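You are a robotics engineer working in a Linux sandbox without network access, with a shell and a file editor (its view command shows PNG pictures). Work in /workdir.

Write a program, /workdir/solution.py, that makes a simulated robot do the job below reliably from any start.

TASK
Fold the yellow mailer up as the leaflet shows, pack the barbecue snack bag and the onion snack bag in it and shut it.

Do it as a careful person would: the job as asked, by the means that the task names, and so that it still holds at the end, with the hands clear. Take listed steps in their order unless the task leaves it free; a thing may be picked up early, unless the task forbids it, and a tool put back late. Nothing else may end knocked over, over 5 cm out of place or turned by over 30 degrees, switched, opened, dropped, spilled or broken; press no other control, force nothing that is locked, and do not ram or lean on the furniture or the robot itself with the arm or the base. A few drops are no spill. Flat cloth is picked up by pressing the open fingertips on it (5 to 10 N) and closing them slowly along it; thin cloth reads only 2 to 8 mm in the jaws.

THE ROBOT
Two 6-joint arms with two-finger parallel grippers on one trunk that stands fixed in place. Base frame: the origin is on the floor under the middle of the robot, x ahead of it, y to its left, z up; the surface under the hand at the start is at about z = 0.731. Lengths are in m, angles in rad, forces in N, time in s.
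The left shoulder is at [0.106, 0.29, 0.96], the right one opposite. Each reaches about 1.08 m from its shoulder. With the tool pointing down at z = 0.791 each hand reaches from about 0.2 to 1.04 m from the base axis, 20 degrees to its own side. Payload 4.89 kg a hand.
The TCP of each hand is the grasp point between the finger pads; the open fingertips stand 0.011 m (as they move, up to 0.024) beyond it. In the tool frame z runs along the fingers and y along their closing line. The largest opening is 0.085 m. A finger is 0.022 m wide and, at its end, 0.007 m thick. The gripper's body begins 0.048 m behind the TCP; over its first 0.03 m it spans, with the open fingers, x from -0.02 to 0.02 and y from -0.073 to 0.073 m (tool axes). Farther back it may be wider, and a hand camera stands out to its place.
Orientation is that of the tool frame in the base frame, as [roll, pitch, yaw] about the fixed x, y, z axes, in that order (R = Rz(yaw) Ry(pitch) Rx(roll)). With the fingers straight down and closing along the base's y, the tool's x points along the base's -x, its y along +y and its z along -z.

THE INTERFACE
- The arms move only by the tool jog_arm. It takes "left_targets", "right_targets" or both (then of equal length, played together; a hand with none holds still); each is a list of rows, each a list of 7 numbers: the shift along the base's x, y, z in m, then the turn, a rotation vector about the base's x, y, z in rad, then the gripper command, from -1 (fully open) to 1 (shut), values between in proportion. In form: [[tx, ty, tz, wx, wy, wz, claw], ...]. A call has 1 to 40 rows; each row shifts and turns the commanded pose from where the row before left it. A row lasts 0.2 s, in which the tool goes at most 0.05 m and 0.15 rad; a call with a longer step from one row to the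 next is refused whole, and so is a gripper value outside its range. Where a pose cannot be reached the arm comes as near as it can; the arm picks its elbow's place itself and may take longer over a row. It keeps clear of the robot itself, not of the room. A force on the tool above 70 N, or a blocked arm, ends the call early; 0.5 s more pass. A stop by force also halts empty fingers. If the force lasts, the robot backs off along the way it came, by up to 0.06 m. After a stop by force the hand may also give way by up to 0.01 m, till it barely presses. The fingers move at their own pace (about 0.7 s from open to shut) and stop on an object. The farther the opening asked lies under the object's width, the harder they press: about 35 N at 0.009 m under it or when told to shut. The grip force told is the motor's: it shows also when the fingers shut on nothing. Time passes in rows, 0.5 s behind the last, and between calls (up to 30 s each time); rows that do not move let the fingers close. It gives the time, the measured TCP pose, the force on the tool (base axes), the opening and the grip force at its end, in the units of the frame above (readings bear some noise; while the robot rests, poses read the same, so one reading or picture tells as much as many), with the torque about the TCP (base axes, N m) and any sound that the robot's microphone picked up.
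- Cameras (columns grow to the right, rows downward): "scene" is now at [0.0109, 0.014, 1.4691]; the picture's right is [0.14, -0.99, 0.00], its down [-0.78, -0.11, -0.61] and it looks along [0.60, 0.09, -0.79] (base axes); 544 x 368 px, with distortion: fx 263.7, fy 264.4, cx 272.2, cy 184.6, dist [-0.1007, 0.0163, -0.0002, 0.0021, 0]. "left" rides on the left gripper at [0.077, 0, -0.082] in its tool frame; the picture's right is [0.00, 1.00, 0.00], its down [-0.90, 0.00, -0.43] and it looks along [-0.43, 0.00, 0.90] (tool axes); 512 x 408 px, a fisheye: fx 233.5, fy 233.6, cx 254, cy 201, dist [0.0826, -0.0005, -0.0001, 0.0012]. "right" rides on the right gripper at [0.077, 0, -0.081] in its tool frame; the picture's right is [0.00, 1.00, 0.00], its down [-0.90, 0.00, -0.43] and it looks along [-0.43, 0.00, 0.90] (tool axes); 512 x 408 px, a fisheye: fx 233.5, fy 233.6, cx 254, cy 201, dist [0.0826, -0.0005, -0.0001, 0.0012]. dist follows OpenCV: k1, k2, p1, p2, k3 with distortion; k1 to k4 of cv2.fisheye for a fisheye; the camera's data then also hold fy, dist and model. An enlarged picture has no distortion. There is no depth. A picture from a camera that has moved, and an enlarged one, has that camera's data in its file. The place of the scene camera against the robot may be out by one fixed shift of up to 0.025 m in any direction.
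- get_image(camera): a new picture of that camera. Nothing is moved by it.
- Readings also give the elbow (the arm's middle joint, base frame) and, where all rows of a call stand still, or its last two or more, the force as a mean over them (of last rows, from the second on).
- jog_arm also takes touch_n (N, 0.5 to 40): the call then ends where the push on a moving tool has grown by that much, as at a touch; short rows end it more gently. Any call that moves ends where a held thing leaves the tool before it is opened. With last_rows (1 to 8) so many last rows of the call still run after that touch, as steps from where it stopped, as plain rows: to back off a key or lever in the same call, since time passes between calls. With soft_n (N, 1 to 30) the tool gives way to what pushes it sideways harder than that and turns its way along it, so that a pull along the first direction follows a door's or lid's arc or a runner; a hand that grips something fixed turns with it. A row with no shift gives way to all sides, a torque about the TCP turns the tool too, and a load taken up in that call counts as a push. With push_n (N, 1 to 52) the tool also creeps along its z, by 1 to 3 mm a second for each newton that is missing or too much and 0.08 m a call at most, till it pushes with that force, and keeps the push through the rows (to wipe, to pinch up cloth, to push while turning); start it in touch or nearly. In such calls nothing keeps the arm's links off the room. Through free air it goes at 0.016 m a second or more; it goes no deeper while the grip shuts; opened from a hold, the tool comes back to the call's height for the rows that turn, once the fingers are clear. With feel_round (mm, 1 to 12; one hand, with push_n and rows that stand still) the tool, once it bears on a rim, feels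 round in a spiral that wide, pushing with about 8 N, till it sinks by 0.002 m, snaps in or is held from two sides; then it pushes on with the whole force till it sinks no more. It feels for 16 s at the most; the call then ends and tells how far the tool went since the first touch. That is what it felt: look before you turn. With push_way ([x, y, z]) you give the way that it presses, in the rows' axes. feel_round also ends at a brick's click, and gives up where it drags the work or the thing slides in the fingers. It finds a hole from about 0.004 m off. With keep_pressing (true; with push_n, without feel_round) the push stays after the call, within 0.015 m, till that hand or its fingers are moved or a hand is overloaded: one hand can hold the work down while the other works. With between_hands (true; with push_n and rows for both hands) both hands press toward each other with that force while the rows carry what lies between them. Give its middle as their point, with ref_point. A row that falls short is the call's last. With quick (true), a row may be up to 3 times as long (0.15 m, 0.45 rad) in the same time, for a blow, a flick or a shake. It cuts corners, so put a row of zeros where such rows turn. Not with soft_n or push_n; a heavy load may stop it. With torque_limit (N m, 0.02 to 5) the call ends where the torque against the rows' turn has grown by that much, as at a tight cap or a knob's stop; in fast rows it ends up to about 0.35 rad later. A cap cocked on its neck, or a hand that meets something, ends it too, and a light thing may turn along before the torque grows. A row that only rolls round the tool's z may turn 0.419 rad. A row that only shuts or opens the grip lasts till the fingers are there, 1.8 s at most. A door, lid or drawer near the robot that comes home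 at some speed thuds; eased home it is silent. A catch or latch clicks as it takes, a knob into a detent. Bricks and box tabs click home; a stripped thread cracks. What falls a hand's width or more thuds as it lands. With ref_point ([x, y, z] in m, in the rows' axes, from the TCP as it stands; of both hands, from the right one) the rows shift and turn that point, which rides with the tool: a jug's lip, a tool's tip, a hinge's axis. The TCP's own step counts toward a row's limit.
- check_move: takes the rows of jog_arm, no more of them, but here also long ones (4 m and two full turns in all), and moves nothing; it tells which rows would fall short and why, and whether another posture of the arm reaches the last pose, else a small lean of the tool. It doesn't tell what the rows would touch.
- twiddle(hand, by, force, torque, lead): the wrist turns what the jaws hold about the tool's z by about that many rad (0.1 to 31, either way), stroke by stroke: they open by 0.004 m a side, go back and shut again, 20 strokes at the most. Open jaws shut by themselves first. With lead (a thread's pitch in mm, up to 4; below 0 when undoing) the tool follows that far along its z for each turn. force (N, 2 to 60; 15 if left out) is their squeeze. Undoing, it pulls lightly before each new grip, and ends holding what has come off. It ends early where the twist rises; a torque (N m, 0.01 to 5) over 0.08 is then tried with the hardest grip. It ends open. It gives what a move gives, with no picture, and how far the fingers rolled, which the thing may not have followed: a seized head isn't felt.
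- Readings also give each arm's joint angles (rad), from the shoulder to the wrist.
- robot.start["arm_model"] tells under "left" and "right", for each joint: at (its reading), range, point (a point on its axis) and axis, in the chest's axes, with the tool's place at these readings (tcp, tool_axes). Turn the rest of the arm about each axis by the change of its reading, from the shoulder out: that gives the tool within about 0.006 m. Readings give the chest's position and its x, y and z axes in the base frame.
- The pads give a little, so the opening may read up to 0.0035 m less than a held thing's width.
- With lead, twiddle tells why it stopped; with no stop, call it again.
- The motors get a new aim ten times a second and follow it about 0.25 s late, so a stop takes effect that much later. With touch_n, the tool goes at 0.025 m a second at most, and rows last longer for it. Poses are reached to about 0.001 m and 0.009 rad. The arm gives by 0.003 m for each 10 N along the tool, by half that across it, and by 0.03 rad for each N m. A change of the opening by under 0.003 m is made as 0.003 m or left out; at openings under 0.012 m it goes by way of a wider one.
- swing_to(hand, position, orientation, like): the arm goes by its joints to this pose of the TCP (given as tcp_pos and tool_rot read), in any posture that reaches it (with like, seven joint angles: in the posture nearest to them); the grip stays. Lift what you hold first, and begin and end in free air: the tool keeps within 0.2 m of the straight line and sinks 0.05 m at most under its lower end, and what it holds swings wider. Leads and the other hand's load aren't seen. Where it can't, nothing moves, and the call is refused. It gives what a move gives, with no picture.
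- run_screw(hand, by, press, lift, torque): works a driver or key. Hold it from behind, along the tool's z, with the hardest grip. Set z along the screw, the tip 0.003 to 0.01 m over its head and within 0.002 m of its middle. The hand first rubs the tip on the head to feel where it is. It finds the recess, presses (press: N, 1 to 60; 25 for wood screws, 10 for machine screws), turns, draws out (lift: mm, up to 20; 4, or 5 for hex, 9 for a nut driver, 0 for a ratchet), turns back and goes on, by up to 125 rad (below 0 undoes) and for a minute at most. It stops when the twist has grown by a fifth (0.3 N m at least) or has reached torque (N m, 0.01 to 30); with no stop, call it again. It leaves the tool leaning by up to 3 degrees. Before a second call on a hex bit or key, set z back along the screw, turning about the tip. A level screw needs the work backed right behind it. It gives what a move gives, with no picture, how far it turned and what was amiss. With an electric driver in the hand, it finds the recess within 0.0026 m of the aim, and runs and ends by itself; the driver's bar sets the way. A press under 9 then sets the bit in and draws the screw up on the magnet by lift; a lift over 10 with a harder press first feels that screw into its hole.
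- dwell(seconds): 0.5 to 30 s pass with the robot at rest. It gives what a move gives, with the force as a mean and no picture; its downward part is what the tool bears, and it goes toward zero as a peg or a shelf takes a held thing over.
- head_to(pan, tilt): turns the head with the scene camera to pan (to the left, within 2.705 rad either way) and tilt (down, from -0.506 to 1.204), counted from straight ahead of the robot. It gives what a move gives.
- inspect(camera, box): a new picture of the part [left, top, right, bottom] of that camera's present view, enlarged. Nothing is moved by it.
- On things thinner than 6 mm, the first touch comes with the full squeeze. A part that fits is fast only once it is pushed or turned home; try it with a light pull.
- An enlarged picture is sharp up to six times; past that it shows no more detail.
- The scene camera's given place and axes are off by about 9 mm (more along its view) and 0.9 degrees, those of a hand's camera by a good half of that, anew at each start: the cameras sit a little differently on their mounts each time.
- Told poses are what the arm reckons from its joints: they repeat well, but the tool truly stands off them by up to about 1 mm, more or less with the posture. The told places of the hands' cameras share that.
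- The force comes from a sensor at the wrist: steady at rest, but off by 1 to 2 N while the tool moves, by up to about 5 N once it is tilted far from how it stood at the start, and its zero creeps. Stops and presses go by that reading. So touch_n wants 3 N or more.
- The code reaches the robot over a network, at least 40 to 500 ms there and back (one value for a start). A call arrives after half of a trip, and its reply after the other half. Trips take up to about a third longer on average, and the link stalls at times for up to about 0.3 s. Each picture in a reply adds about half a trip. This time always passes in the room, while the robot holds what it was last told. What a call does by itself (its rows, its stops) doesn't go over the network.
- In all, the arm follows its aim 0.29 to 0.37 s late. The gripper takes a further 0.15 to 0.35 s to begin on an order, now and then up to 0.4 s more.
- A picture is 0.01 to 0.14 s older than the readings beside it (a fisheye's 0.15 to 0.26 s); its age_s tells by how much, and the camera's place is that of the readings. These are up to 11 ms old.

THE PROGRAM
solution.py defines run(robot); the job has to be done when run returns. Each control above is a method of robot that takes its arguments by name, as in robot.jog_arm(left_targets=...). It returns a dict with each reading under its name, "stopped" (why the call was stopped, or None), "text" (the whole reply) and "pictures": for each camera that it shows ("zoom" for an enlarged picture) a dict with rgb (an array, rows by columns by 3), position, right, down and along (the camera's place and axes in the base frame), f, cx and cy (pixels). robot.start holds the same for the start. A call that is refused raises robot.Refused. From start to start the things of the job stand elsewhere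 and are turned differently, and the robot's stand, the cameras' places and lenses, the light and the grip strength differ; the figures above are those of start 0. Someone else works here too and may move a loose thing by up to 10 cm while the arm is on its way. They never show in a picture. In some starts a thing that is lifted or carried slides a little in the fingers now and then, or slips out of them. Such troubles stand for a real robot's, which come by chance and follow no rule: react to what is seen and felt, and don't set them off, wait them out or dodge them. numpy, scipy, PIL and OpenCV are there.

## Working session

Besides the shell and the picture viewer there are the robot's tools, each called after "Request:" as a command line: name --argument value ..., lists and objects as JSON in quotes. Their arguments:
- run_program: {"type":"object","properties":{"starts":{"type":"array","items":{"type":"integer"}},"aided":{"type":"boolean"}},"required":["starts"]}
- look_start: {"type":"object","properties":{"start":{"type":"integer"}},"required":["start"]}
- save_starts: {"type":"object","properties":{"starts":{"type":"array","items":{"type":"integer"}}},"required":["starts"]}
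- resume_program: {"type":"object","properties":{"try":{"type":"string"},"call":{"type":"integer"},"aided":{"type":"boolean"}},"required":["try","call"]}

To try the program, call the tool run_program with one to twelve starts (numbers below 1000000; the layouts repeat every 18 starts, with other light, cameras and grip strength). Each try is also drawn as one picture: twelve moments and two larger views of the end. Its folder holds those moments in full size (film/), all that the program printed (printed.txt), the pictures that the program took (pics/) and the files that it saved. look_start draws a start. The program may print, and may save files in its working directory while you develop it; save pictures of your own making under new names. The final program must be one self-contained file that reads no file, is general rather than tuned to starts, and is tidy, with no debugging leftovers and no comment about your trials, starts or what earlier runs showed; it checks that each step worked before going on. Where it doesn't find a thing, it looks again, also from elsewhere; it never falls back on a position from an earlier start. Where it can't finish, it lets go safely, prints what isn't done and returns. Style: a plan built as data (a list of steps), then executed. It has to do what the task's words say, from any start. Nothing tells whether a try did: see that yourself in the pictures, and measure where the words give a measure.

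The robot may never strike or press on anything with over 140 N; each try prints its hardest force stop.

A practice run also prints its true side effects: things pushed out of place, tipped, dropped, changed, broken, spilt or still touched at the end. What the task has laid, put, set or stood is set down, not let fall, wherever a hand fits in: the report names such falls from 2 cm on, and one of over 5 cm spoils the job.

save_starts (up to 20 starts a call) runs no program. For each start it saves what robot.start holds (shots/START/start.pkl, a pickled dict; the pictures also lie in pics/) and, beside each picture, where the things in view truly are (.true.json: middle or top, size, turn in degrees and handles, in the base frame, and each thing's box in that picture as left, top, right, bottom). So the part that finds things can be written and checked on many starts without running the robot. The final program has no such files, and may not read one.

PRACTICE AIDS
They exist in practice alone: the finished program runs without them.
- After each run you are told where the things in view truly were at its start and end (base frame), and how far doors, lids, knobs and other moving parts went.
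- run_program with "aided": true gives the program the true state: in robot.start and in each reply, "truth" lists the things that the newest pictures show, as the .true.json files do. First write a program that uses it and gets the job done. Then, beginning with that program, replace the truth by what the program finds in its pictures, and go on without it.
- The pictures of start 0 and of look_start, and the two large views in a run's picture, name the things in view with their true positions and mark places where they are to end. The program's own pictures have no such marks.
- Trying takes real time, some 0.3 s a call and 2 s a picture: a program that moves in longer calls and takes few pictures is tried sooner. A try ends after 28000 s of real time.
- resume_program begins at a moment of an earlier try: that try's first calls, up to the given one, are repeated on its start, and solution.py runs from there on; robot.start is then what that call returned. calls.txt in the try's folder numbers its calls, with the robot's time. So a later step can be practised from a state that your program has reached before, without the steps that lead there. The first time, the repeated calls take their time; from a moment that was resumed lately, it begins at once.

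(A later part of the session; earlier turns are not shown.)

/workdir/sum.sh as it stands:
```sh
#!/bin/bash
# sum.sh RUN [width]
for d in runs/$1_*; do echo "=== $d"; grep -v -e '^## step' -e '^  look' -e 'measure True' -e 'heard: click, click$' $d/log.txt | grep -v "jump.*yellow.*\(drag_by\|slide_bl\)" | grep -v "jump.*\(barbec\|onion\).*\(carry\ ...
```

Request:
run_program --starts '[10,14,17,0,3,8]' --aided true

```text
start 10: the program ran to its end; ended at 725 s after 363 calls; force stops 0; side effects: none; picture: runs/046_start10/film.png
truly, at the start (base frame, m): yellow mailer middle [0.619, 0.138, 0.738], turned 148.0 degrees; barbecue snack bag middle [0.681, -0.176, 0.804], turned 123.0 degrees; yellow mailer inside top [0.617, 0.134, 0.739], turned 148.0 degrees; onion snack bag middle [0.625, -0.211, 0.804], turned 123.0 degrees; wooden bag holder middle [0.653, -0.193, 0.761], turned 123.0 degrees; yellow mailer right front ear middle [0.575, 0.272, 0.738], turned to -0.0 degrees (shut 90.0, open 0.0); yellow mailer tuck flap middle [0.476, -0.091, 0.738], turned to -0.0 degrees (shut 90.0, open 0.0); yellow mailer left lid wing middle [0.611, -0.073, 0.738], turned to 0.0 degrees (shut 90.0, open 0.0); bag spout middle [0.8, -0.33, 0.77], turned -88.0 degrees; yellow mailer front wall middle [0.668, 0.216, 0.738], turned to 0.0 degrees (shut 90.0, open 0.0); yellow mailer right outer wall middle [0.516, 0.203, 0.738], turned to -0.0 degrees (shut 90.0, open 0.0); yellow mailer right wall top middle [0.483, 0.223, 0.738], turned to -0.0 degrees (shut 90.0, open 0.0); yellow mailer right inner wall middle [0.451, 0.243, 0.738], turned to 0.0 degrees (shut 90.0, open 0.0); yellow mailer lid middle [0.522, -0.017, 0.738], turned to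 0.0 degrees (shut 90.0, open 0.0); spacer sleeve middle [0.858, -0.398, 0.804], turned -88.0 degrees; yellow mailer left back ear middle [0.663, 0.004, 0.738], turned to 0.0 degrees (shut 90.0, open 0.0)
truly, at the end (base frame, m): yellow mailer middle [0.538, 0.228, 0.738], turned -98.0 degrees; yellow mailer left wall top middle [0.549, 0.311, 0.81], turned to 88.4 degrees (shut 90.0, open 0.0); wooden bag holder middle [0.653, -0.193, 0.761], turned 123.0 degrees; yellow mailer left front ear middle [0.518, 0.315, 0.773], turned to 89.5 degrees (shut 90.0, open 0.0); yellow mailer left lid wing middle [0.548, 0.306, 0.782], turned to 89.2 degrees (shut 90.0, open 0.0); yellow mailer left outer wall middle [0.549, 0.314, 0.774], turned to 89.6 degrees (shut 90.0, open 0.0); yellow mailer left inner wall middle [0.549, 0.309, 0.775], turned to 91.0 degrees (shut 90.0, open 0.0); yellow mailer right wall top middle [0.527, 0.145, 0.81], turned to 89.4 degrees (shut 90.0, open 0.0); yellow mailer lid middle [0.538, 0.228, 0.809], turned to 90.2 degrees (shut 90.0, open 0.0); yellow mailer right outer wall middle [0.526, 0.143, 0.774], turned to 89.6 degrees (shut 90.0, open 0.0); yellow mailer right lid wing middle [0.528, 0.151, 0.781], turned to 89.4 degrees (shut 90.0, open 0.0); yellow mailer right inner wall middle [0.527, 0.148, 0.775], turned to 90.1 degrees (shut 90.0, open 0.0); yellow mailer right front ear middle [0.496, 0.15, 0.773], turned to 89.5 degrees (shut 90.0, open 0.0); yellow mailer tuck flap middle [0.484, 0.236, 0.775], turned to 89.5 degrees (shut 90.0, open 0.0); yellow mailer front wall middle [0.482, 0.236, 0.774], turned to 89.3 degrees (shut 90.0, open 0.0); yellow mailer back wall middle [0.593, 0.221, 0.774], turned to 91.1 degrees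 (shut 90.0, open 0.0)
truly, parts that move: yellow mailer right front ear turns from 90 (shut) to 0 (open) degrees: -0 at the start, -27.7 to 144 on the way, 89.5 at the end; yellow mailer tuck flap turns from 90 (shut) to 0 (open) degrees: -0 at the start, -0 to 115.3 on the way, 89.5 at the end; yellow mailer left lid wing turns from 90 (shut) to 0 (open) degrees: 0 at the start, -0.1 to 159.9 on the way, 89.2 at the end; yellow mailer front wall turns from 90 (shut) to 0 (open) degrees: 0 at the start, -6.2 to 150.5 on the way, 89.3 at the end; yellow mailer right outer wall turns from 90 (shut) to 0 (open) degrees: -0 at the start, -0.2 to 90.3 on the way, 89.6 at the end; yellow mailer right wall top turns from 90 (shut) to 0 (open) degrees: -0 at the start, -0 to 101.3 on the way, 89.4 at the end; yellow mailer right inner wall turns from 90 (shut) to 0 (open) degrees: 0 at the start, 0 to 101.8 on the way, 90.1 at the end; yellow mailer lid turns from 90 (shut) to 0 (open) degrees: 0 at the start, -0.7 to 90.2 on the way, 90.2 at the end
The mailer is folded up, packed and shut.

start 14: the program ran to its end; ended at 795 s after 407 calls; force stops 0; side effects: none; picture: runs/046_start14/film.png
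truly, at the start (base frame, m): yellow mailer middle [0.515, 0.271, 0.724], turned -100.0 degrees; barbecue snack bag middle [0.529, -0.093, 0.79], turned -10.0 degrees; yellow mailer inside top [0.519, 0.271, 0.725], turned -100.0 degrees; onion snack bag middle [0.541, -0.028, 0.79], turned -10.0 degrees; yellow mailer left outer wall middle [0.537, 0.392, 0.724], turned to -0.0 degrees (shut 90.0, open 0.0); yellow mailer left wall top middle [0.544, 0.429, 0.724], turned to 0.0 degrees (shut 90.0, open 0.0); yellow mailer left back ear middle [0.623, 0.362, 0.724], turned to 0.0 degrees (shut 90.0, open 0.0); yellow mailer left front ear middle [0.446, 0.394, 0.724], turned to -0.0 degrees (shut 90.0, open 0.0); yellow mailer left inner wall middle [0.55, 0.466, 0.724], turned to 0.0 degrees (shut 90.0, open 0.0); wooden bag holder middle [0.535, -0.061, 0.747], turned -10.0 degrees; yellow mailer back wall middle [0.606, 0.255, 0.724], turned to -0.0 degrees (shut 90.0, open 0.0); yellow mailer front wall middle [0.425, 0.288, 0.724], turned to 0.0 degrees (shut 90.0, open 0.0); yellow mailer left lid wing middle [0.714, 0.342, 0.724], turned to 0.0 degrees (shut 90.0, open 0.0); bag spout middle [0.735, -0.201, 0.756], turned -81.0 degrees; yellow mailer lid middle [0.695, 0.239, 0.724], turned to 0.0 degrees (shut 90.0, open 0.0); yellow mailer right outer wall middle [0.494, 0.151, 0.724], turned to -0.0 degrees (shut 90.0, open 0.0)
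truly, at the end (base frame, m): wooden bag holder middle [0.535, -0.061, 0.747], turned -10.0 degrees; yellow mailer right wall top middle [0.475, 0.161, 0.796], turned to 88.0 degrees (shut 90.0, open 0.0); yellow mailer left wall top middle [0.515, 0.323, 0.796], turned to 89.4 degrees (shut 90.0, open 0.0); yellow mailer left front ear middle [0.485, 0.331, 0.759], turned to 89.5 degrees (shut 90.0, open 0.0); yellow mailer right outer wall middle [0.475, 0.158, 0.761], turned to 89.6 degrees (shut 90.0, open 0.0); yellow mailer right lid wing middle [0.477, 0.167, 0.768], turned to 90.0 degrees (shut 90.0, open 0.0); yellow mailer right inner wall middle [0.476, 0.163, 0.761], turned to 91.4 degrees (shut 90.0, open 0.0); yellow mailer left lid wing middle [0.514, 0.318, 0.768], turned to 89.2 degrees (shut 90.0, open 0.0); yellow mailer right front ear middle [0.445, 0.168, 0.759], turned to 89.5 degrees (shut 90.0, open 0.0); yellow mailer left outer wall middle [0.516, 0.326, 0.761], turned to 89.6 degrees (shut 90.0, open 0.0); yellow mailer left inner wall middle [0.515, 0.321, 0.761], turned to 90.0 degrees (shut 90.0, open 0.0); yellow mailer front wall middle [0.44, 0.255, 0.76], turned to 89.3 degrees (shut 90.0, open 0.0); yellow mailer tuck flap middle [0.442, 0.255, 0.76], turned to 89.2 degrees (shut 90.0, open 0.0); yellow mailer lid middle [0.495, 0.242, 0.795], turned to 90.5 degrees (shut 90.0, open 0.0); bag spout middle [0.735, -0.201, 0.756], turned -81.0 degrees; yellow mailer back wall middle [0.549, 0.229, 0.76], turned to 91.1 degrees (shut 90.0, open 0.0)
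truly, parts that move: yellow mailer left outer wall turns from 90 (shut) to 0 (open) degrees: -0 at the start, -0.1 to 90.3 on the way, 89.6 at the end; yellow mailer left wall top turns from 90 (shut) to 0 (open) degrees: 0 at the start, 0 to 104.1 on the way, 89.4 at the end; yellow mailer left back ear turns from 90 (shut) to 0 (open) degrees: 0 at the start, -14 to 155.1 on the way, 89.5 at the end; yellow mailer left front ear turns from 90 (shut) to 0 (open) degrees: -0 at the start, -29.6 to 148.3 on the way, 89.5 at the end; yellow mailer left inner wall turns from 90 (shut) to 0 (open) degrees: 0 at the start, 0 to 96.6 on the way, 90 at the end; yellow mailer back wall turns from 90 (shut) to 0 (open) degrees: -0 at the start, -0 to 147.4 on the way, 91.1 at the end; yellow mailer front wall turns from 90 (shut) to 0 (open) degrees: 0 at the start, 0 to 151.1 on the way, 89.3 at the end; yellow mailer left lid wing turns from 90 (shut) to 0 (open) degrees: 0 at the start, -0.2 to 156.4 on the way, 89.2 at the end
fold the right front ear in: the card has not come to its angle
The mailer is folded up, packed and shut.

start 17: the program ran to its end; ended at 966 s after 428 calls; force stops 0; side effects: none; picture: runs/046_start17/film.png
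truly, at the start (base frame, m): yellow mailer middle [0.522, 0.227, 0.722], turned -92.0 degrees; barbecue snack bag middle [0.494, -0.138, 0.788], turned -59.0 degrees; yellow mailer inside top [0.526, 0.227, 0.723], turned -92.0 degrees; onion snack bag middle [0.551, -0.105, 0.788], turned -59.0 degrees; bag spout middle [0.722, -0.312, 0.754], turned -86.0 degrees; yellow mailer left back ear middle [0.616, 0.333, 0.722], turned to 0.0 degrees (shut 90.0, open 0.0); wooden bag holder middle [0.522, -0.122, 0.745], turned -59.0 degrees; yellow mailer left lid wing middle [0.709, 0.326, 0.722], turned to 0.0 degrees (shut 90.0, open 0.0); yellow mailer left outer wall middle [0.526, 0.349, 0.722], turned to -0.0 degrees (shut 90.0, open 0.0); yellow mailer left wall top middle [0.527, 0.388, 0.722], turned to 0.0 degrees (shut 90.0, open 0.0); yellow mailer left inner wall middle [0.529, 0.425, 0.722], turned to 0.0 degrees (shut 90.0, open 0.0); yellow mailer back wall middle [0.614, 0.224, 0.722], turned to -0.0 degrees (shut 90.0, open 0.0); spacer sleeve middle [0.782, -0.378, 0.788], turned -86.0 degrees; yellow mailer lid middle [0.705, 0.221, 0.722], turned to -0.0 degrees (shut 90.0, open 0.0); yellow mailer left front ear middle [0.435, 0.339, 0.722], turned to -0.0 degrees (shut 90.0, open 0.0); yellow mailer tuck flap middle [0.792, 0.218, 0.722], turned to -0.0 degrees (shut 90.0, open 0.0)
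truly, at the end (base frame, m): wooden bag holder middle [0.522, -0.122, 0.745], turned -59.0 degrees; yellow mailer left wall top middle [0.549, 0.322, 0.794], turned to 88.5 degrees (shut 90.0, open 0.0); yellow mailer left front ear middle [0.52, 0.332, 0.756], turned to 89.5 degrees (shut 90.0, open 0.0); yellow mailer left lid wing middle [0.548, 0.316, 0.765], turned to 89.2 degrees (shut 90.0, open 0.0); yellow mailer left outer wall middle [0.55, 0.324, 0.758], turned to 89.6 degrees (shut 90.0, open 0.0); yellow mailer left inner wall middle [0.548, 0.319, 0.759], turned to 90.9 degrees (shut 90.0, open 0.0); yellow mailer right wall top middle [0.494, 0.164, 0.794], turned to 88.3 degrees (shut 90.0, open 0.0); yellow mailer front wall middle [0.469, 0.261, 0.757], turned to 89.3 degrees (shut 90.0, open 0.0); yellow mailer tuck flap middle [0.47, 0.261, 0.757], turned to 88.6 degrees (shut 90.0, open 0.0); yellow mailer right outer wall middle [0.493, 0.161, 0.758], turned to 89.6 degrees (shut 90.0, open 0.0); yellow mailer right lid wing middle [0.497, 0.169, 0.765], turned to 90.5 degrees (shut 90.0, open 0.0); yellow mailer right inner wall middle [0.495, 0.166, 0.759], turned to 91.2 degrees (shut 90.0, open 0.0); yellow mailer lid middle [0.522, 0.243, 0.792], turned to 91.0 degrees (shut 90.0, open 0.0); yellow mailer right front ear middle [0.464, 0.174, 0.756], turned to 89.5 degrees (shut 90.0, open 0.0); bag spout middle [0.722, -0.312, 0.754], turned -86.0 degrees; yellow mailer back wall middle [0.574, 0.224, 0.758], turned to 91.0 degrees (shut 90.0, open 0.0)
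truly, parts that move: yellow mailer left back ear turns from 90 (shut) to 0 (open) degrees: 0 at the start, -10.9 to 151.7 on the way, 89.5 at the end; yellow mailer left lid wing turns from 90 (shut) to 0 (open) degrees: 0 at the start, -0.1 to 159 on the way, 89.2 at the end; yellow mailer left outer wall turns from 90 (shut) to 0 (open) degrees: -0 at the start, -0 to 90.3 on the way, 89.6 at the end; yellow mailer left wall top turns from 90 (shut) to 0 (open) degrees: 0 at the start, 0 to 104.1 on the way, 88.5 at the end; yellow mailer left inner wall turns from 90 (shut) to 0 (open) degrees: 0 at the start, 0 to 106.4 on the way, 90.9 at the end; yellow mailer back wall turns from 90 (shut) to 0 (open) degrees: -0 at the start, -0 to 145.9 on the way, 91 at the end; yellow mailer lid turns from 90 (shut) to 0 (open) degrees: -0 at the start, -0.1 to 91.1 on the way, 91 at the end; yellow mailer left front ear turns from 90 (shut) to 0 (open) degrees: -0 at the start, -27.6 to 148.4 on the way, 89.5 at the end
shut the lid: the card has not come to its angle
shut the lid: the card has not come to its angle
shut the lid: the card has not come to its angle
shut the lid: the card has not come to its angle
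Not done: shut the lid

start 0: the program ran to its end; ended at 135 s after 69 calls; force stops 4, the hardest at 99 N; side effects: none; picture: runs/046_start0/film.png
truly, at the start (base frame, m): yellow mailer middle [0.519, 0.26, 0.732], turned -25.0 degrees; barbecue snack bag middle [0.618, -0.052, 0.798], turned 11.0 degrees; yellow mailer inside top [0.521, 0.264, 0.733], turned -25.0 degrees; onion snack bag middle [0.605, 0.013, 0.798], turned 11.0 degrees; yellow mailer left back ear middle [0.459, 0.388, 0.732], turned to 0.0 degrees (shut 90.0, open 0.0); yellow mailer left lid wing middle [0.502, 0.471, 0.732], turned to 0.0 degrees (shut 90.0, open 0.0); yellow mailer back wall middle [0.558, 0.344, 0.732], turned to -0.0 degrees (shut 90.0, open 0.0); yellow mailer lid middle [0.597, 0.426, 0.732], turned to 0.0 degrees (shut 90.0, open 0.0); yellow mailer left outer wall middle [0.409, 0.312, 0.732], turned to -0.0 degrees (shut 90.0, open 0.0); yellow mailer left wall top middle [0.374, 0.328, 0.732], turned to -0.0 degrees (shut 90.0, open 0.0); yellow mailer left inner wall middle [0.34, 0.344, 0.732], turned to -0.0 degrees (shut 90.0, open 0.0); yellow mailer tuck flap middle [0.634, 0.505, 0.732], turned to -0.0 degrees (shut 90.0, open 0.0); yellow mailer right lid wing middle [0.692, 0.382, 0.732], turned to 0.0 degrees (shut 90.0, open 0.0); yellow mailer right back ear middle [0.656, 0.296, 0.732], turned to 0.0 degrees (shut 90.0, open 0.0); yellow mailer left front ear middle [0.383, 0.224, 0.732], turned to -0.0 degrees (shut 90.0, open 0.0); wooden bag holder middle [0.611, -0.02, 0.755], turned 11.0 degrees
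truly, at the end (base frame, m): yellow mailer middle [0.476, 0.302, 0.732], turned -32.0 degrees; barbecue snack bag middle [0.618, -0.052, 0.798], turned 11.0 degrees; yellow mailer inside top [0.478, 0.305, 0.733], turned -32.0 degrees; onion snack bag middle [0.605, 0.013, 0.798], turned 11.0 degrees; yellow mailer left lid wing middle [0.485, 0.513, 0.732], turned to 0.0 degrees (shut 90.0, open 0.0); wooden bag holder middle [0.611, -0.02, 0.755], turned 11.0 degrees; yellow mailer left back ear middle [0.433, 0.436, 0.732], turned to 0.0 degrees (shut 90.0, open 0.0); yellow mailer lid middle [0.574, 0.456, 0.732], turned to 0.0 degrees (shut 90.0, open 0.0); yellow mailer tuck flap middle [0.62, 0.53, 0.732], turned to 0.0 degrees (shut 90.0, open 0.0); yellow mailer left inner wall middle [0.308, 0.408, 0.732], turned to -0.0 degrees (shut 90.0, open 0.0); yellow mailer left wall top middle [0.34, 0.387, 0.732], turned to 0.0 degrees (shut 90.0, open 0.0); bag spout middle [0.735, -0.199, 0.764], turned -86.0 degrees; yellow mailer left outer wall middle [0.373, 0.367, 0.732], turned to -0.0 degrees (shut 90.0, open 0.0); yellow mailer back wall middle [0.525, 0.38, 0.732], turned to -0.0 degrees (shut 90.0, open 0.0); yellow mailer right front ear middle [0.519, 0.168, 0.732], turned to 0.0 degrees (shut 90.0, open 0.0); spacer sleeve middle [0.795, -0.265, 0.799], turned -86.0 degrees
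truly, parts that move: yellow mailer left back ear turns from 90 (shut) to 0 (open) degrees: 0 at the start, 0 to 0 on the way, 0 at the end; yellow mailer left lid wing turns from 90 (shut) to 0 (open) degrees: 0 at the start, 0 to 0 on the way, 0 at the end; yellow mailer back wall turns from 90 (shut) to 0 (open) degrees: -0 at the start, -0 to -0 on the way, -0 at the end; yellow mailer lid turns from 90 (shut) to 0 (open) degrees: 0 at the start, 0 to 0 on the way, 0 at the end; yellow mailer left outer wall turns from 90 (shut) to 0 (open) degrees: -0 at the start, -0 to -0 on the way, -0 at the end; yellow mailer left wall top turns from 90 (shut) to 0 (open) degrees: -0 at the start, -0 to -0 on the way, 0 at the end; yellow mailer left inner wall turns from 90 (shut) to 0 (open) degrees: -0 at the start, -0 to -0 on the way, -0 at the end; yellow mailer tuck flap turns from 90 (shut) to 0 (open) degrees: -0 at the start, -0 to -0 on the way, 0 at the end
raise the front wall: an arm fell short of its way (stopped in row 5 (left hand): the force on the tool passed its limit at 71 N (the readings are from after the stop); the commanded pose is now the measured one)
raise the front wall: an arm fell short of its way (stopped in row 4 (left hand): the force on the tool passed its limit at 99 N (the readings are from after the stop); the commanded pose is now the measured one)
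raise the front wall: an arm fell short of its way (stopped in row 10 (left hand): the force on the tool passed its limit at 70 N (the readings are from after the stop); the commanded pose is now the measured one)
raise the front wall: an arm fell short of its way (stopped in row 5 (left hand): the force on the tool passed its limit at 81 N (the readings are from after the stop); the commanded pose is now the measured one)
Not done: raise the front wall; raise the back wall; fold the left front ear in; fold the left back ear in; fold the right front ear in; fold the right back ear in; roll the right side wall in and lock it; roll the left side wall in and lock it; pack the barbecue snack bag; pack the onion snack bag; fold the right wing in; fold the tuck flap over; fold the left wing in; shut the lid

start 3: the program ran to its end; ended at 261 s after 143 calls; force stops 0; side effects: none; picture: runs/046_start3/film.png
truly, at the start (base frame, m): yellow mailer middle [0.744, -0.02, 0.722], turned -153.0 degrees; barbecue snack bag middle [0.598, -0.313, 0.788], turned -88.0 degrees; yellow mailer inside top [0.746, -0.024, 0.723], turned -153.0 degrees; onion snack bag middle [0.664, -0.31, 0.788], turned -88.0 degrees; yellow mailer front wall middle [0.702, 0.061, 0.722], turned to 0.0 degrees (shut 90.0, open 0.0); yellow mailer right front ear middle [0.607, 0.011, 0.722], turned to -0.0 degrees (shut 90.0, open 0.0); wooden bag holder middle [0.631, -0.312, 0.745], turned -88.0 degrees; yellow mailer left front ear middle [0.8, 0.11, 0.722], turned to -0.0 degrees (shut 90.0, open 0.0); yellow mailer right outer wall middle [0.636, -0.076, 0.722], turned to -0.0 degrees (shut 90.0, open 0.0); yellow mailer right wall top middle [0.601, -0.093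, 0.722], turned to 0.0 degrees (shut 90.0, open 0.0); yellow mailer left outer wall middle [0.853, 0.035, 0.722], turned to -0.0 degrees (shut 90.0, open 0.0); yellow mailer right inner wall middle [0.568, -0.11, 0.722], turned to 0.0 degrees (shut 90.0, open 0.0); bag spout middle [0.777, -0.511, 0.754], turned -103.0 degrees; yellow mailer right lid wing middle [0.734, -0.231, 0.722], turned to 0.0 degrees (shut 90.0, open 0.0); yellow mailer left wall top middle [0.887, 0.053, 0.722], turned to 0.0 degrees (shut 90.0, open 0.0); yellow mailer right back ear middle [0.689, -0.15, 0.722], turned to 0.0 degrees (shut 90.0, open 0.0)
truly, at the end (base frame, m): yellow mailer middle [0.729, 0.212, 0.722], turned 143.0 degrees; barbecue snack bag middle [0.598, -0.313, 0.788], turned -88.0 degrees; yellow mailer inside top [0.726, 0.209, 0.723], turned 143.0 degrees; onion snack bag middle [0.664, -0.31, 0.788], turned -88.0 degrees; wooden bag holder middle [0.631, -0.312, 0.745], turned -88.0 degrees; yellow mailer right front ear middle [0.681, 0.327, 0.757], turned to -12.7 degrees (shut 90.0, open 0.0); yellow mailer front wall middle [0.763, 0.257, 0.758], turned to 88.2 degrees (shut 90.0, open 0.0); yellow mailer right wall top middle [0.601, 0.309, 0.722], turned to 0.5 degrees (shut 90.0, open 0.0); yellow mailer right inner wall middle [0.571, 0.332, 0.722], turned to 0.0 degrees (shut 90.0, open 0.0); yellow mailer right outer wall middle [0.632, 0.286, 0.722], turned to -0.3 degrees (shut 90.0, open 0.0); bag spout middle [0.777, -0.511, 0.754], turned -103.0 degrees; yellow mailer tuck flap middle [0.565, -0.004, 0.723], turned to 0.0 degrees (shut 90.0, open 0.0); yellow mailer left front ear middle [0.852, 0.196, 0.757], turned to -12.7 degrees (shut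 90.0, open 0.0); yellow mailer left lid wing middle [0.701, 0.003, 0.723], turned to 0.4 degrees (shut 90.0, open 0.0); yellow mailer lid middle [0.618, 0.066, 0.723], turned to 0.2 degrees (shut 90.0, open 0.0); yellow mailer right back ear middle [0.588, 0.206, 0.722], turned to 0.0 degrees (shut 90.0, open 0.0)
truly, parts that move: yellow mailer front wall turns from 90 (shut) to 0 (open) degrees: 0 at the start, 0 to 150.5 on the way, 88.2 at the end; yellow mailer right front ear turns from 90 (shut) to 0 (open) degrees: -0 at the start, -27.7 to -0 on the way, -12.7 at the end; yellow mailer left front ear turns from 90 (shut) to 0 (open) degrees: -0 at the start, -27.7 to -0 on the way, -12.7 at the end; yellow mailer right outer wall turns from 90 (shut) to 0 (open) degrees: -0 at the start, -4.4 to -0 on the way, -0.3 at the end; yellow mailer right wall top turns from 90 (shut) to 0 (open) degrees: 0 at the start, 0 to 0.5 on the way, 0.5 at the end; yellow mailer left outer wall turns from 90 (shut) to 0 (open) degrees: -0 at the start, -0 to 0.4 on the way, 0.1 at the end; yellow mailer right inner wall turns from 90 (shut) to 0 (open) degrees: 0 at the start, 0 to 0 on the way, 0 at the end; yellow mailer right lid wing turns from 90 (shut) to 0 (open) degrees: 0 at the start, 0 to 0 on the way, 0 at the end
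raise the back wall: the mailer is not to be seen in the shape it should have
raise the back wall: the mailer is not to be seen in the shape it should have
raise the back wall: the mailer is not to be seen in the shape it should have
raise the back wall: the mailer is not to be seen in the shape it should have
Not done: raise the back wall; fold the left front ear in; fold the left back ear in; fold the right front ear in; fold the right back ear in; roll the right side wall in and lock it; roll the left side wall in and lock it; pack the barbecue snack bag; pack the onion snack bag; fold the right wing in; fold the tuck flap over; fold the left wing in; shut the lid

start 8: the program ran to its end; ended at 252 s after 134 calls; force stops 0; side effects: none; picture: runs/046_start8/film.png
truly, at the start (base frame, m): yellow mailer middle [0.79, 0.194, 0.731], turned -140.0 degrees; barbecue snack bag middle [0.678, -0.162, 0.797], turned 135.0 degrees; yellow mailer inside top [0.792, 0.191, 0.732], turned -140.0 degrees; onion snack bag middle [0.631, -0.209, 0.797], turned 135.0 degrees; yellow mailer front wall middle [0.731, 0.265, 0.731], turned to 0.0 degrees (shut 90.0, open 0.0); yellow mailer left front ear middle [0.815, 0.333, 0.731], turned to -0.0 degrees (shut 90.0, open 0.0); wooden bag holder middle [0.655, -0.185, 0.754], turned 135.0 degrees; yellow mailer right front ear middle [0.649, 0.194, 0.731], turned to -0.0 degrees (shut 90.0, open 0.0); yellow mailer left outer wall middle [0.883, 0.273, 0.731], turned to -0.0 degrees (shut 90.0, open 0.0); bag spout middle [0.801, -0.423, 0.763], turned -100.0 degrees; yellow mailer left wall top middle [0.913, 0.297, 0.731], turned to 0.0 degrees (shut 90.0, open 0.0); yellow mailer left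 inner wall middle [0.942, 0.322, 0.731], turned to 0.0 degrees (shut 90.0, open 0.0); yellow mailer right outer wall middle [0.696, 0.116, 0.731], turned to -0.0 degrees (shut 90.0, open 0.0); spacer sleeve middle [0.843, -0.501, 0.798], turned -100.0 degrees; yellow mailer left back ear middle [0.931, 0.195, 0.731], turned to 0.0 degrees (shut 90.0, open 0.0); yellow mailer back wall middle [0.849, 0.124, 0.731], turned to -0.0 degrees (shut 90.0, open 0.0)
truly, at the end (base frame, m): yellow mailer middle [0.728, 0.309, 0.732], turned 145.0 degrees; barbecue snack bag middle [0.678, -0.162, 0.797], turned 135.0 degrees; yellow mailer inside top [0.726, 0.306, 0.733], turned 145.0 degrees; onion snack bag middle [0.631, -0.209, 0.797], turned 135.0 degrees; wooden bag holder middle [0.655, -0.185, 0.754], turned 135.0 degrees; yellow mailer right front ear middle [0.677, 0.423, 0.766], turned to -12.6 degrees (shut 90.0, open 0.0); yellow mailer front wall middle [0.762, 0.357, 0.767], turned to 85.5 degrees (shut 90.0, open 0.0); bag spout middle [0.801, -0.423, 0.763], turned -100.0 degrees; yellow mailer right wall top middle [0.597, 0.401, 0.731], turned to 0.7 degrees (shut 90.0, open 0.0); yellow mailer right inner wall middle [0.566, 0.423, 0.732], turned to 0.0 degrees (shut 90.0, open 0.0); yellow mailer right outer wall middle [0.629, 0.379, 0.731], turned to -0.3 degrees (shut 90.0, open 0.0); yellow mailer left front ear middle [0.853, 0.299, 0.765], turned to -12.6 degrees (shut 90.0, open 0.0); spacer sleeve middle [0.843, -0.501, 0.798], turned -100.0 degrees; yellow mailer tuck flap middle [0.573, 0.088, 0.732], turned to 0.0 degrees (shut 90.0, open 0.0); yellow mailer right back ear middle [0.588, 0.297, 0.732], turned to 0.1 degrees (shut 90.0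, open 0.0)
truly, parts that move: yellow mailer front wall turns from 90 (shut) to 0 (open) degrees: 0 at the start, 0 to 150.2 on the way, 85.5 at the end; yellow mailer left front ear turns from 90 (shut) to 0 (open) degrees: -0 at the start, -27.7 to -0 on the way, -12.6 at the end; yellow mailer right front ear turns from 90 (shut) to 0 (open) degrees: -0 at the start, -27.7 to -0 on the way, -12.6 at the end; yellow mailer left outer wall turns from 90 (shut) to 0 (open) degrees: -0 at the start, -0 to 0.2 on the way, 0.1 at the end; yellow mailer left wall top turns from 90 (shut) to 0 (open) degrees: 0 at the start, 0 to 0 on the way, 0 at the end; yellow mailer left inner wall turns from 90 (shut) to 0 (open) degrees: 0 at the start, 0 to 0 on the way, 0 at the end; yellow mailer right outer wall turns from 90 (shut) to 0 (open) degrees: -0 at the start, -4 to -0 on the way, -0.3 at the end; yellow mailer left back ear turns from 90 (shut) to 0 (open) degrees: 0 at the start, 0 to 0.1 on the way, 0.1 at the end
raise the back wall: the mailer is not to be seen in the shape it should have
raise the back wall: the mailer is not to be seen in the shape it should have
raise the back wall: the mailer is not to be seen in the shape it should have
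raise the back wall: the mailer is not to be seen in the shape it should have
Not done: raise the back wall; fold the left front ear in; fold the left back ear in; fold the right front ear in; fold the right back ear in; roll the right side wall in and lock it; roll the left side wall in and lock it; pack the barbecue snack bag; pack the onion snack bag; fold the right wing in; fold the tuck flap over; fold the left wing in; shut the lid
```

```bash
cd /workdir; ./sum.sh 046 200 | head -100
```

```text
=== runs/046_start0
     > 30 F [0.4, 1.5] w 0.0 0.0 stopped in row 5 (left hand): the force on the tool passed its limit at 71 N (the readings are from after the stop); the commanded pose is now the mea
TROUBLE 30 an arm fell short of its way (stopped in row 5 (left hand): the force on the tool passed its limit at 71 N (the readings are from after the stop); the commanded pose is now the measured one
  measure False front=-1/None
     > 41 F [0.8, 0.5] w 0.0 0.0 stopped in row 4 (left hand): the force on the tool passed its limit at 99 N (the readings are from after the stop); the commanded pose is now the mea
TROUBLE 41 an arm fell short of its way (stopped in row 4 (left hand): the force on the tool passed its limit at 99 N (the readings are from after the stop); the commanded pose is now the measured one
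  measure False front=-1/None
     > 52 F [15.8, 0.9] w 0.0 0.0 stopped in row 10 (left hand): the force on the tool passed its limit at 70 N (the readings are from after the stop); the commanded pose is now the me
TROUBLE 52 an arm fell short of its way (stopped in row 10 (left hand): the force on the tool passed its limit at 70 N (the readings are from after the stop); the commanded pose is now the measured on
  measure False front=-1/None
     > 63 F [18.2, 1.7] w 0.0 0.0 stopped in row 5 (left hand): the force on the tool passed its limit at 81 N (the readings are from after the stop); the commanded pose is now the mea
TROUBLE 63 an arm fell short of its way (stopped in row 5 (left hand): the force on the tool passed its limit at 81 N (the readings are from after the stop); the commanded pose is now the measured one
END t=133 
=== runs/046_start10
     jump 189 yellow [0.    0.001 0.017] to [0.53, 0.342, 0.755] -99.0 8 ['perform', 'fold_and_lock', 'fold', 'act']
     jump 192 yellow [-0.002 -0.003 -0.017] to [0.529, 0.341, 0.738] -99.0 0 ['perform', 'fold_and_lock', 'fold', 'act']
END t=724 back=91 front=89 LbackE=90 LfrontE=90 Linner=91 Lwing=89 Louter=90 Ltop=88 lid=90 RbackE=90 RfrontE=90 Rinner=90 Rwing=89 Router=90 Rtop=89 flap=90
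=== runs/046_start14
     > 54 F [23.2, 1.8] w 0.0511 0.0
     > 56 F [22.5, 1.7] w 0.0511 0.0
  measure False RfrontE=0/86.1
TROUBLE 171 the card has not come to its angle ['fold']
  measure False RfrontE=-3/None
     jump 229 yellow [0.    0.001 0.017] to [0.454, 0.263, 0.741] -114.0 8 ['perform', 'fold_and_lock', 'fold', 'act']
     jump 232 yellow [-0.002 -0.001 -0.016] to [0.453, 0.263, 0.725] -114.0 0 ['perform', 'fold_and_lock', 'fold', 'act']
     > 238 F [1.9, 0.4] w 0.0022 0.0158 stopped in row 12 (right hand): the held thing left the tool; the commanded pose is now the measured one
     > 255 F [1.3, 0.7] w 0.0446 0.0 left hand out of reach, approached as far as the arm can: row 3 (row 3: the arm would meet the robot's body; short by 0.01 m and 0.017 rad)
     jump 269 yellow [ 0.    -0.001  0.012] to [0.477, 0.299, 0.736] -99.0 8 ['perform', 'fold_and_lock', 'fold', 'act']
END t=795 back=91 front=89 LbackE=90 LfrontE=90 Linner=90 Lwing=89 Louter=90 Ltop=89 lid=90 RbackE=90 RfrontE=90 Rinner=91 Rwing=90 Router=90 Rtop=88 flap=89
=== runs/046_start17
     jump 182 yellow [-0.001  0.002  0.017] to [0.478, 0.243, 0.739] -117.0 8 ['perform', 'fold_and_lock', 'fold', 'act']
     jump 185 yellow [-0.002 -0.001 -0.016] to [0.477, 0.243, 0.722] -117.0 0 ['perform', 'fold_and_lock', 'fold', 'act']
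     jump 222 yellow [ 0.001 -0.001  0.012] to [0.443, 0.236, 0.734] -110.0 8 ['perform', 'fold_and_lock', 'fold', 'act']
     jump 225 yellow [ 0.     0.001 -0.012] to [0.443, 0.237, 0.722] -110.0 0 ['perform', 'fold_and_lock', 'fold', 'act']
     > 277 F [0.3, 0.9] w 0.0361 0.0239 stopped in row 3 (right hand): the held thing left the tool; the commanded pose is now the measured one
  measure False lid=73/90.5 flap=116/89.2
TROUBLE 360 the card has not come to its angle ['fold']
  measure False lid=116/None flap=75/89.2
  measure False lid=73/91.1 flap=116/88.6
TROUBLE 381 the card has not come to its angle ['fold']
  measure False lid=118/None flap=73/88.6
  measure False lid=73/91.0 flap=117/88.6
TROUBLE 402 the card has not come to its angle ['fold']
  measure False lid=119/None flap=72/88.6
  measure False lid=60/91.0 flap=110/88.6
TROUBLE 422 the card has not come to its angle ['fold']
END t=964 back=91 front=89 LbackE=90 LfrontE=90 Linner=91 Lwing=89 Louter=90 Ltop=88 lid=91 RbackE=90 RfrontE=90 Rinner=91 Rwing=90 Router=90 Rtop=88 flap=89
=== runs/046_start3
TROUBLE 86 the mailer is not to be seen in the shape it should have ['fold', 'act', 'look']
  measure False back=0/None
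TROUBLE 102 the mailer is not to be seen in the shape it should have ['fold', 'act', 'look']
  measure False back=0/None
TROUBLE 119 the mailer is not to be seen in the shape it should have ['fold', 'act', 'look']
  measure False back=0/None
TROUBLE 136 the mailer is not to be seen in the shape it should have ['fold', 'act', 'look']
END t=260 front=88 LfrontE=-13 RfrontE=-13
  look 86 t=166 mailer LOST 144/328 moved 0.0 err 0.6 -1.5 -1.8 yaw -0.5 front=89
  look 102 t=192 mailer LOST 163/328 moved 0.0 err -0.0 -1.4 -1.8 yaw -0.5 front=88 back=1
  look 119 t=219 mailer LOST 160/329 moved 0.0 err -0.1 -1.3 -1.8 yaw -0.5 front=88 back=1
  look 136 t=248 mailer LOST 146/327 moved 0.0 err -0.3 -1.3 -1.8 yaw -0.5 front=88 back=1
=== runs/046_start8
TROUBLE 77 the mailer is not to be seen in the shape it should have ['fold', 'act', 'look']
  measure False back=0/None
TROUBLE 93 the mailer is not to be seen in the shape it should have ['fold', 'act', 'look']
  measure False back=0/None
TROUBLE 110 the mailer is not to be seen in the shape it should have ['fold', 'act', 'look']
  measure False back=0/None
TROUBLE 127 the mailer is not to be seen in the shape it should have ['fold', 'act', 'look']
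END t=251 front=86 LfrontE=-13 RfrontE=-13
  look 77 t=154 mailer LOST 174/317 moved 0.0 err 0.7 -2.3 -0.9 yaw -0.1 front=86
  look 93 t=181 mailer LOST 171/317 moved 0.0 err 0.4 -2.3 -0.9 yaw -0.2 front=85 back=1
  look 110 t=209 mailer LOST 172/318 moved 0.0 err 0.5 -2.2 -0.9 yaw -0.1 front=85 back=1
  look 127 t=238 mailer LOST 132/316 moved 0.0 err 0.4 -2.2 -1.9 yaw -0.1 front=85 back=1
```

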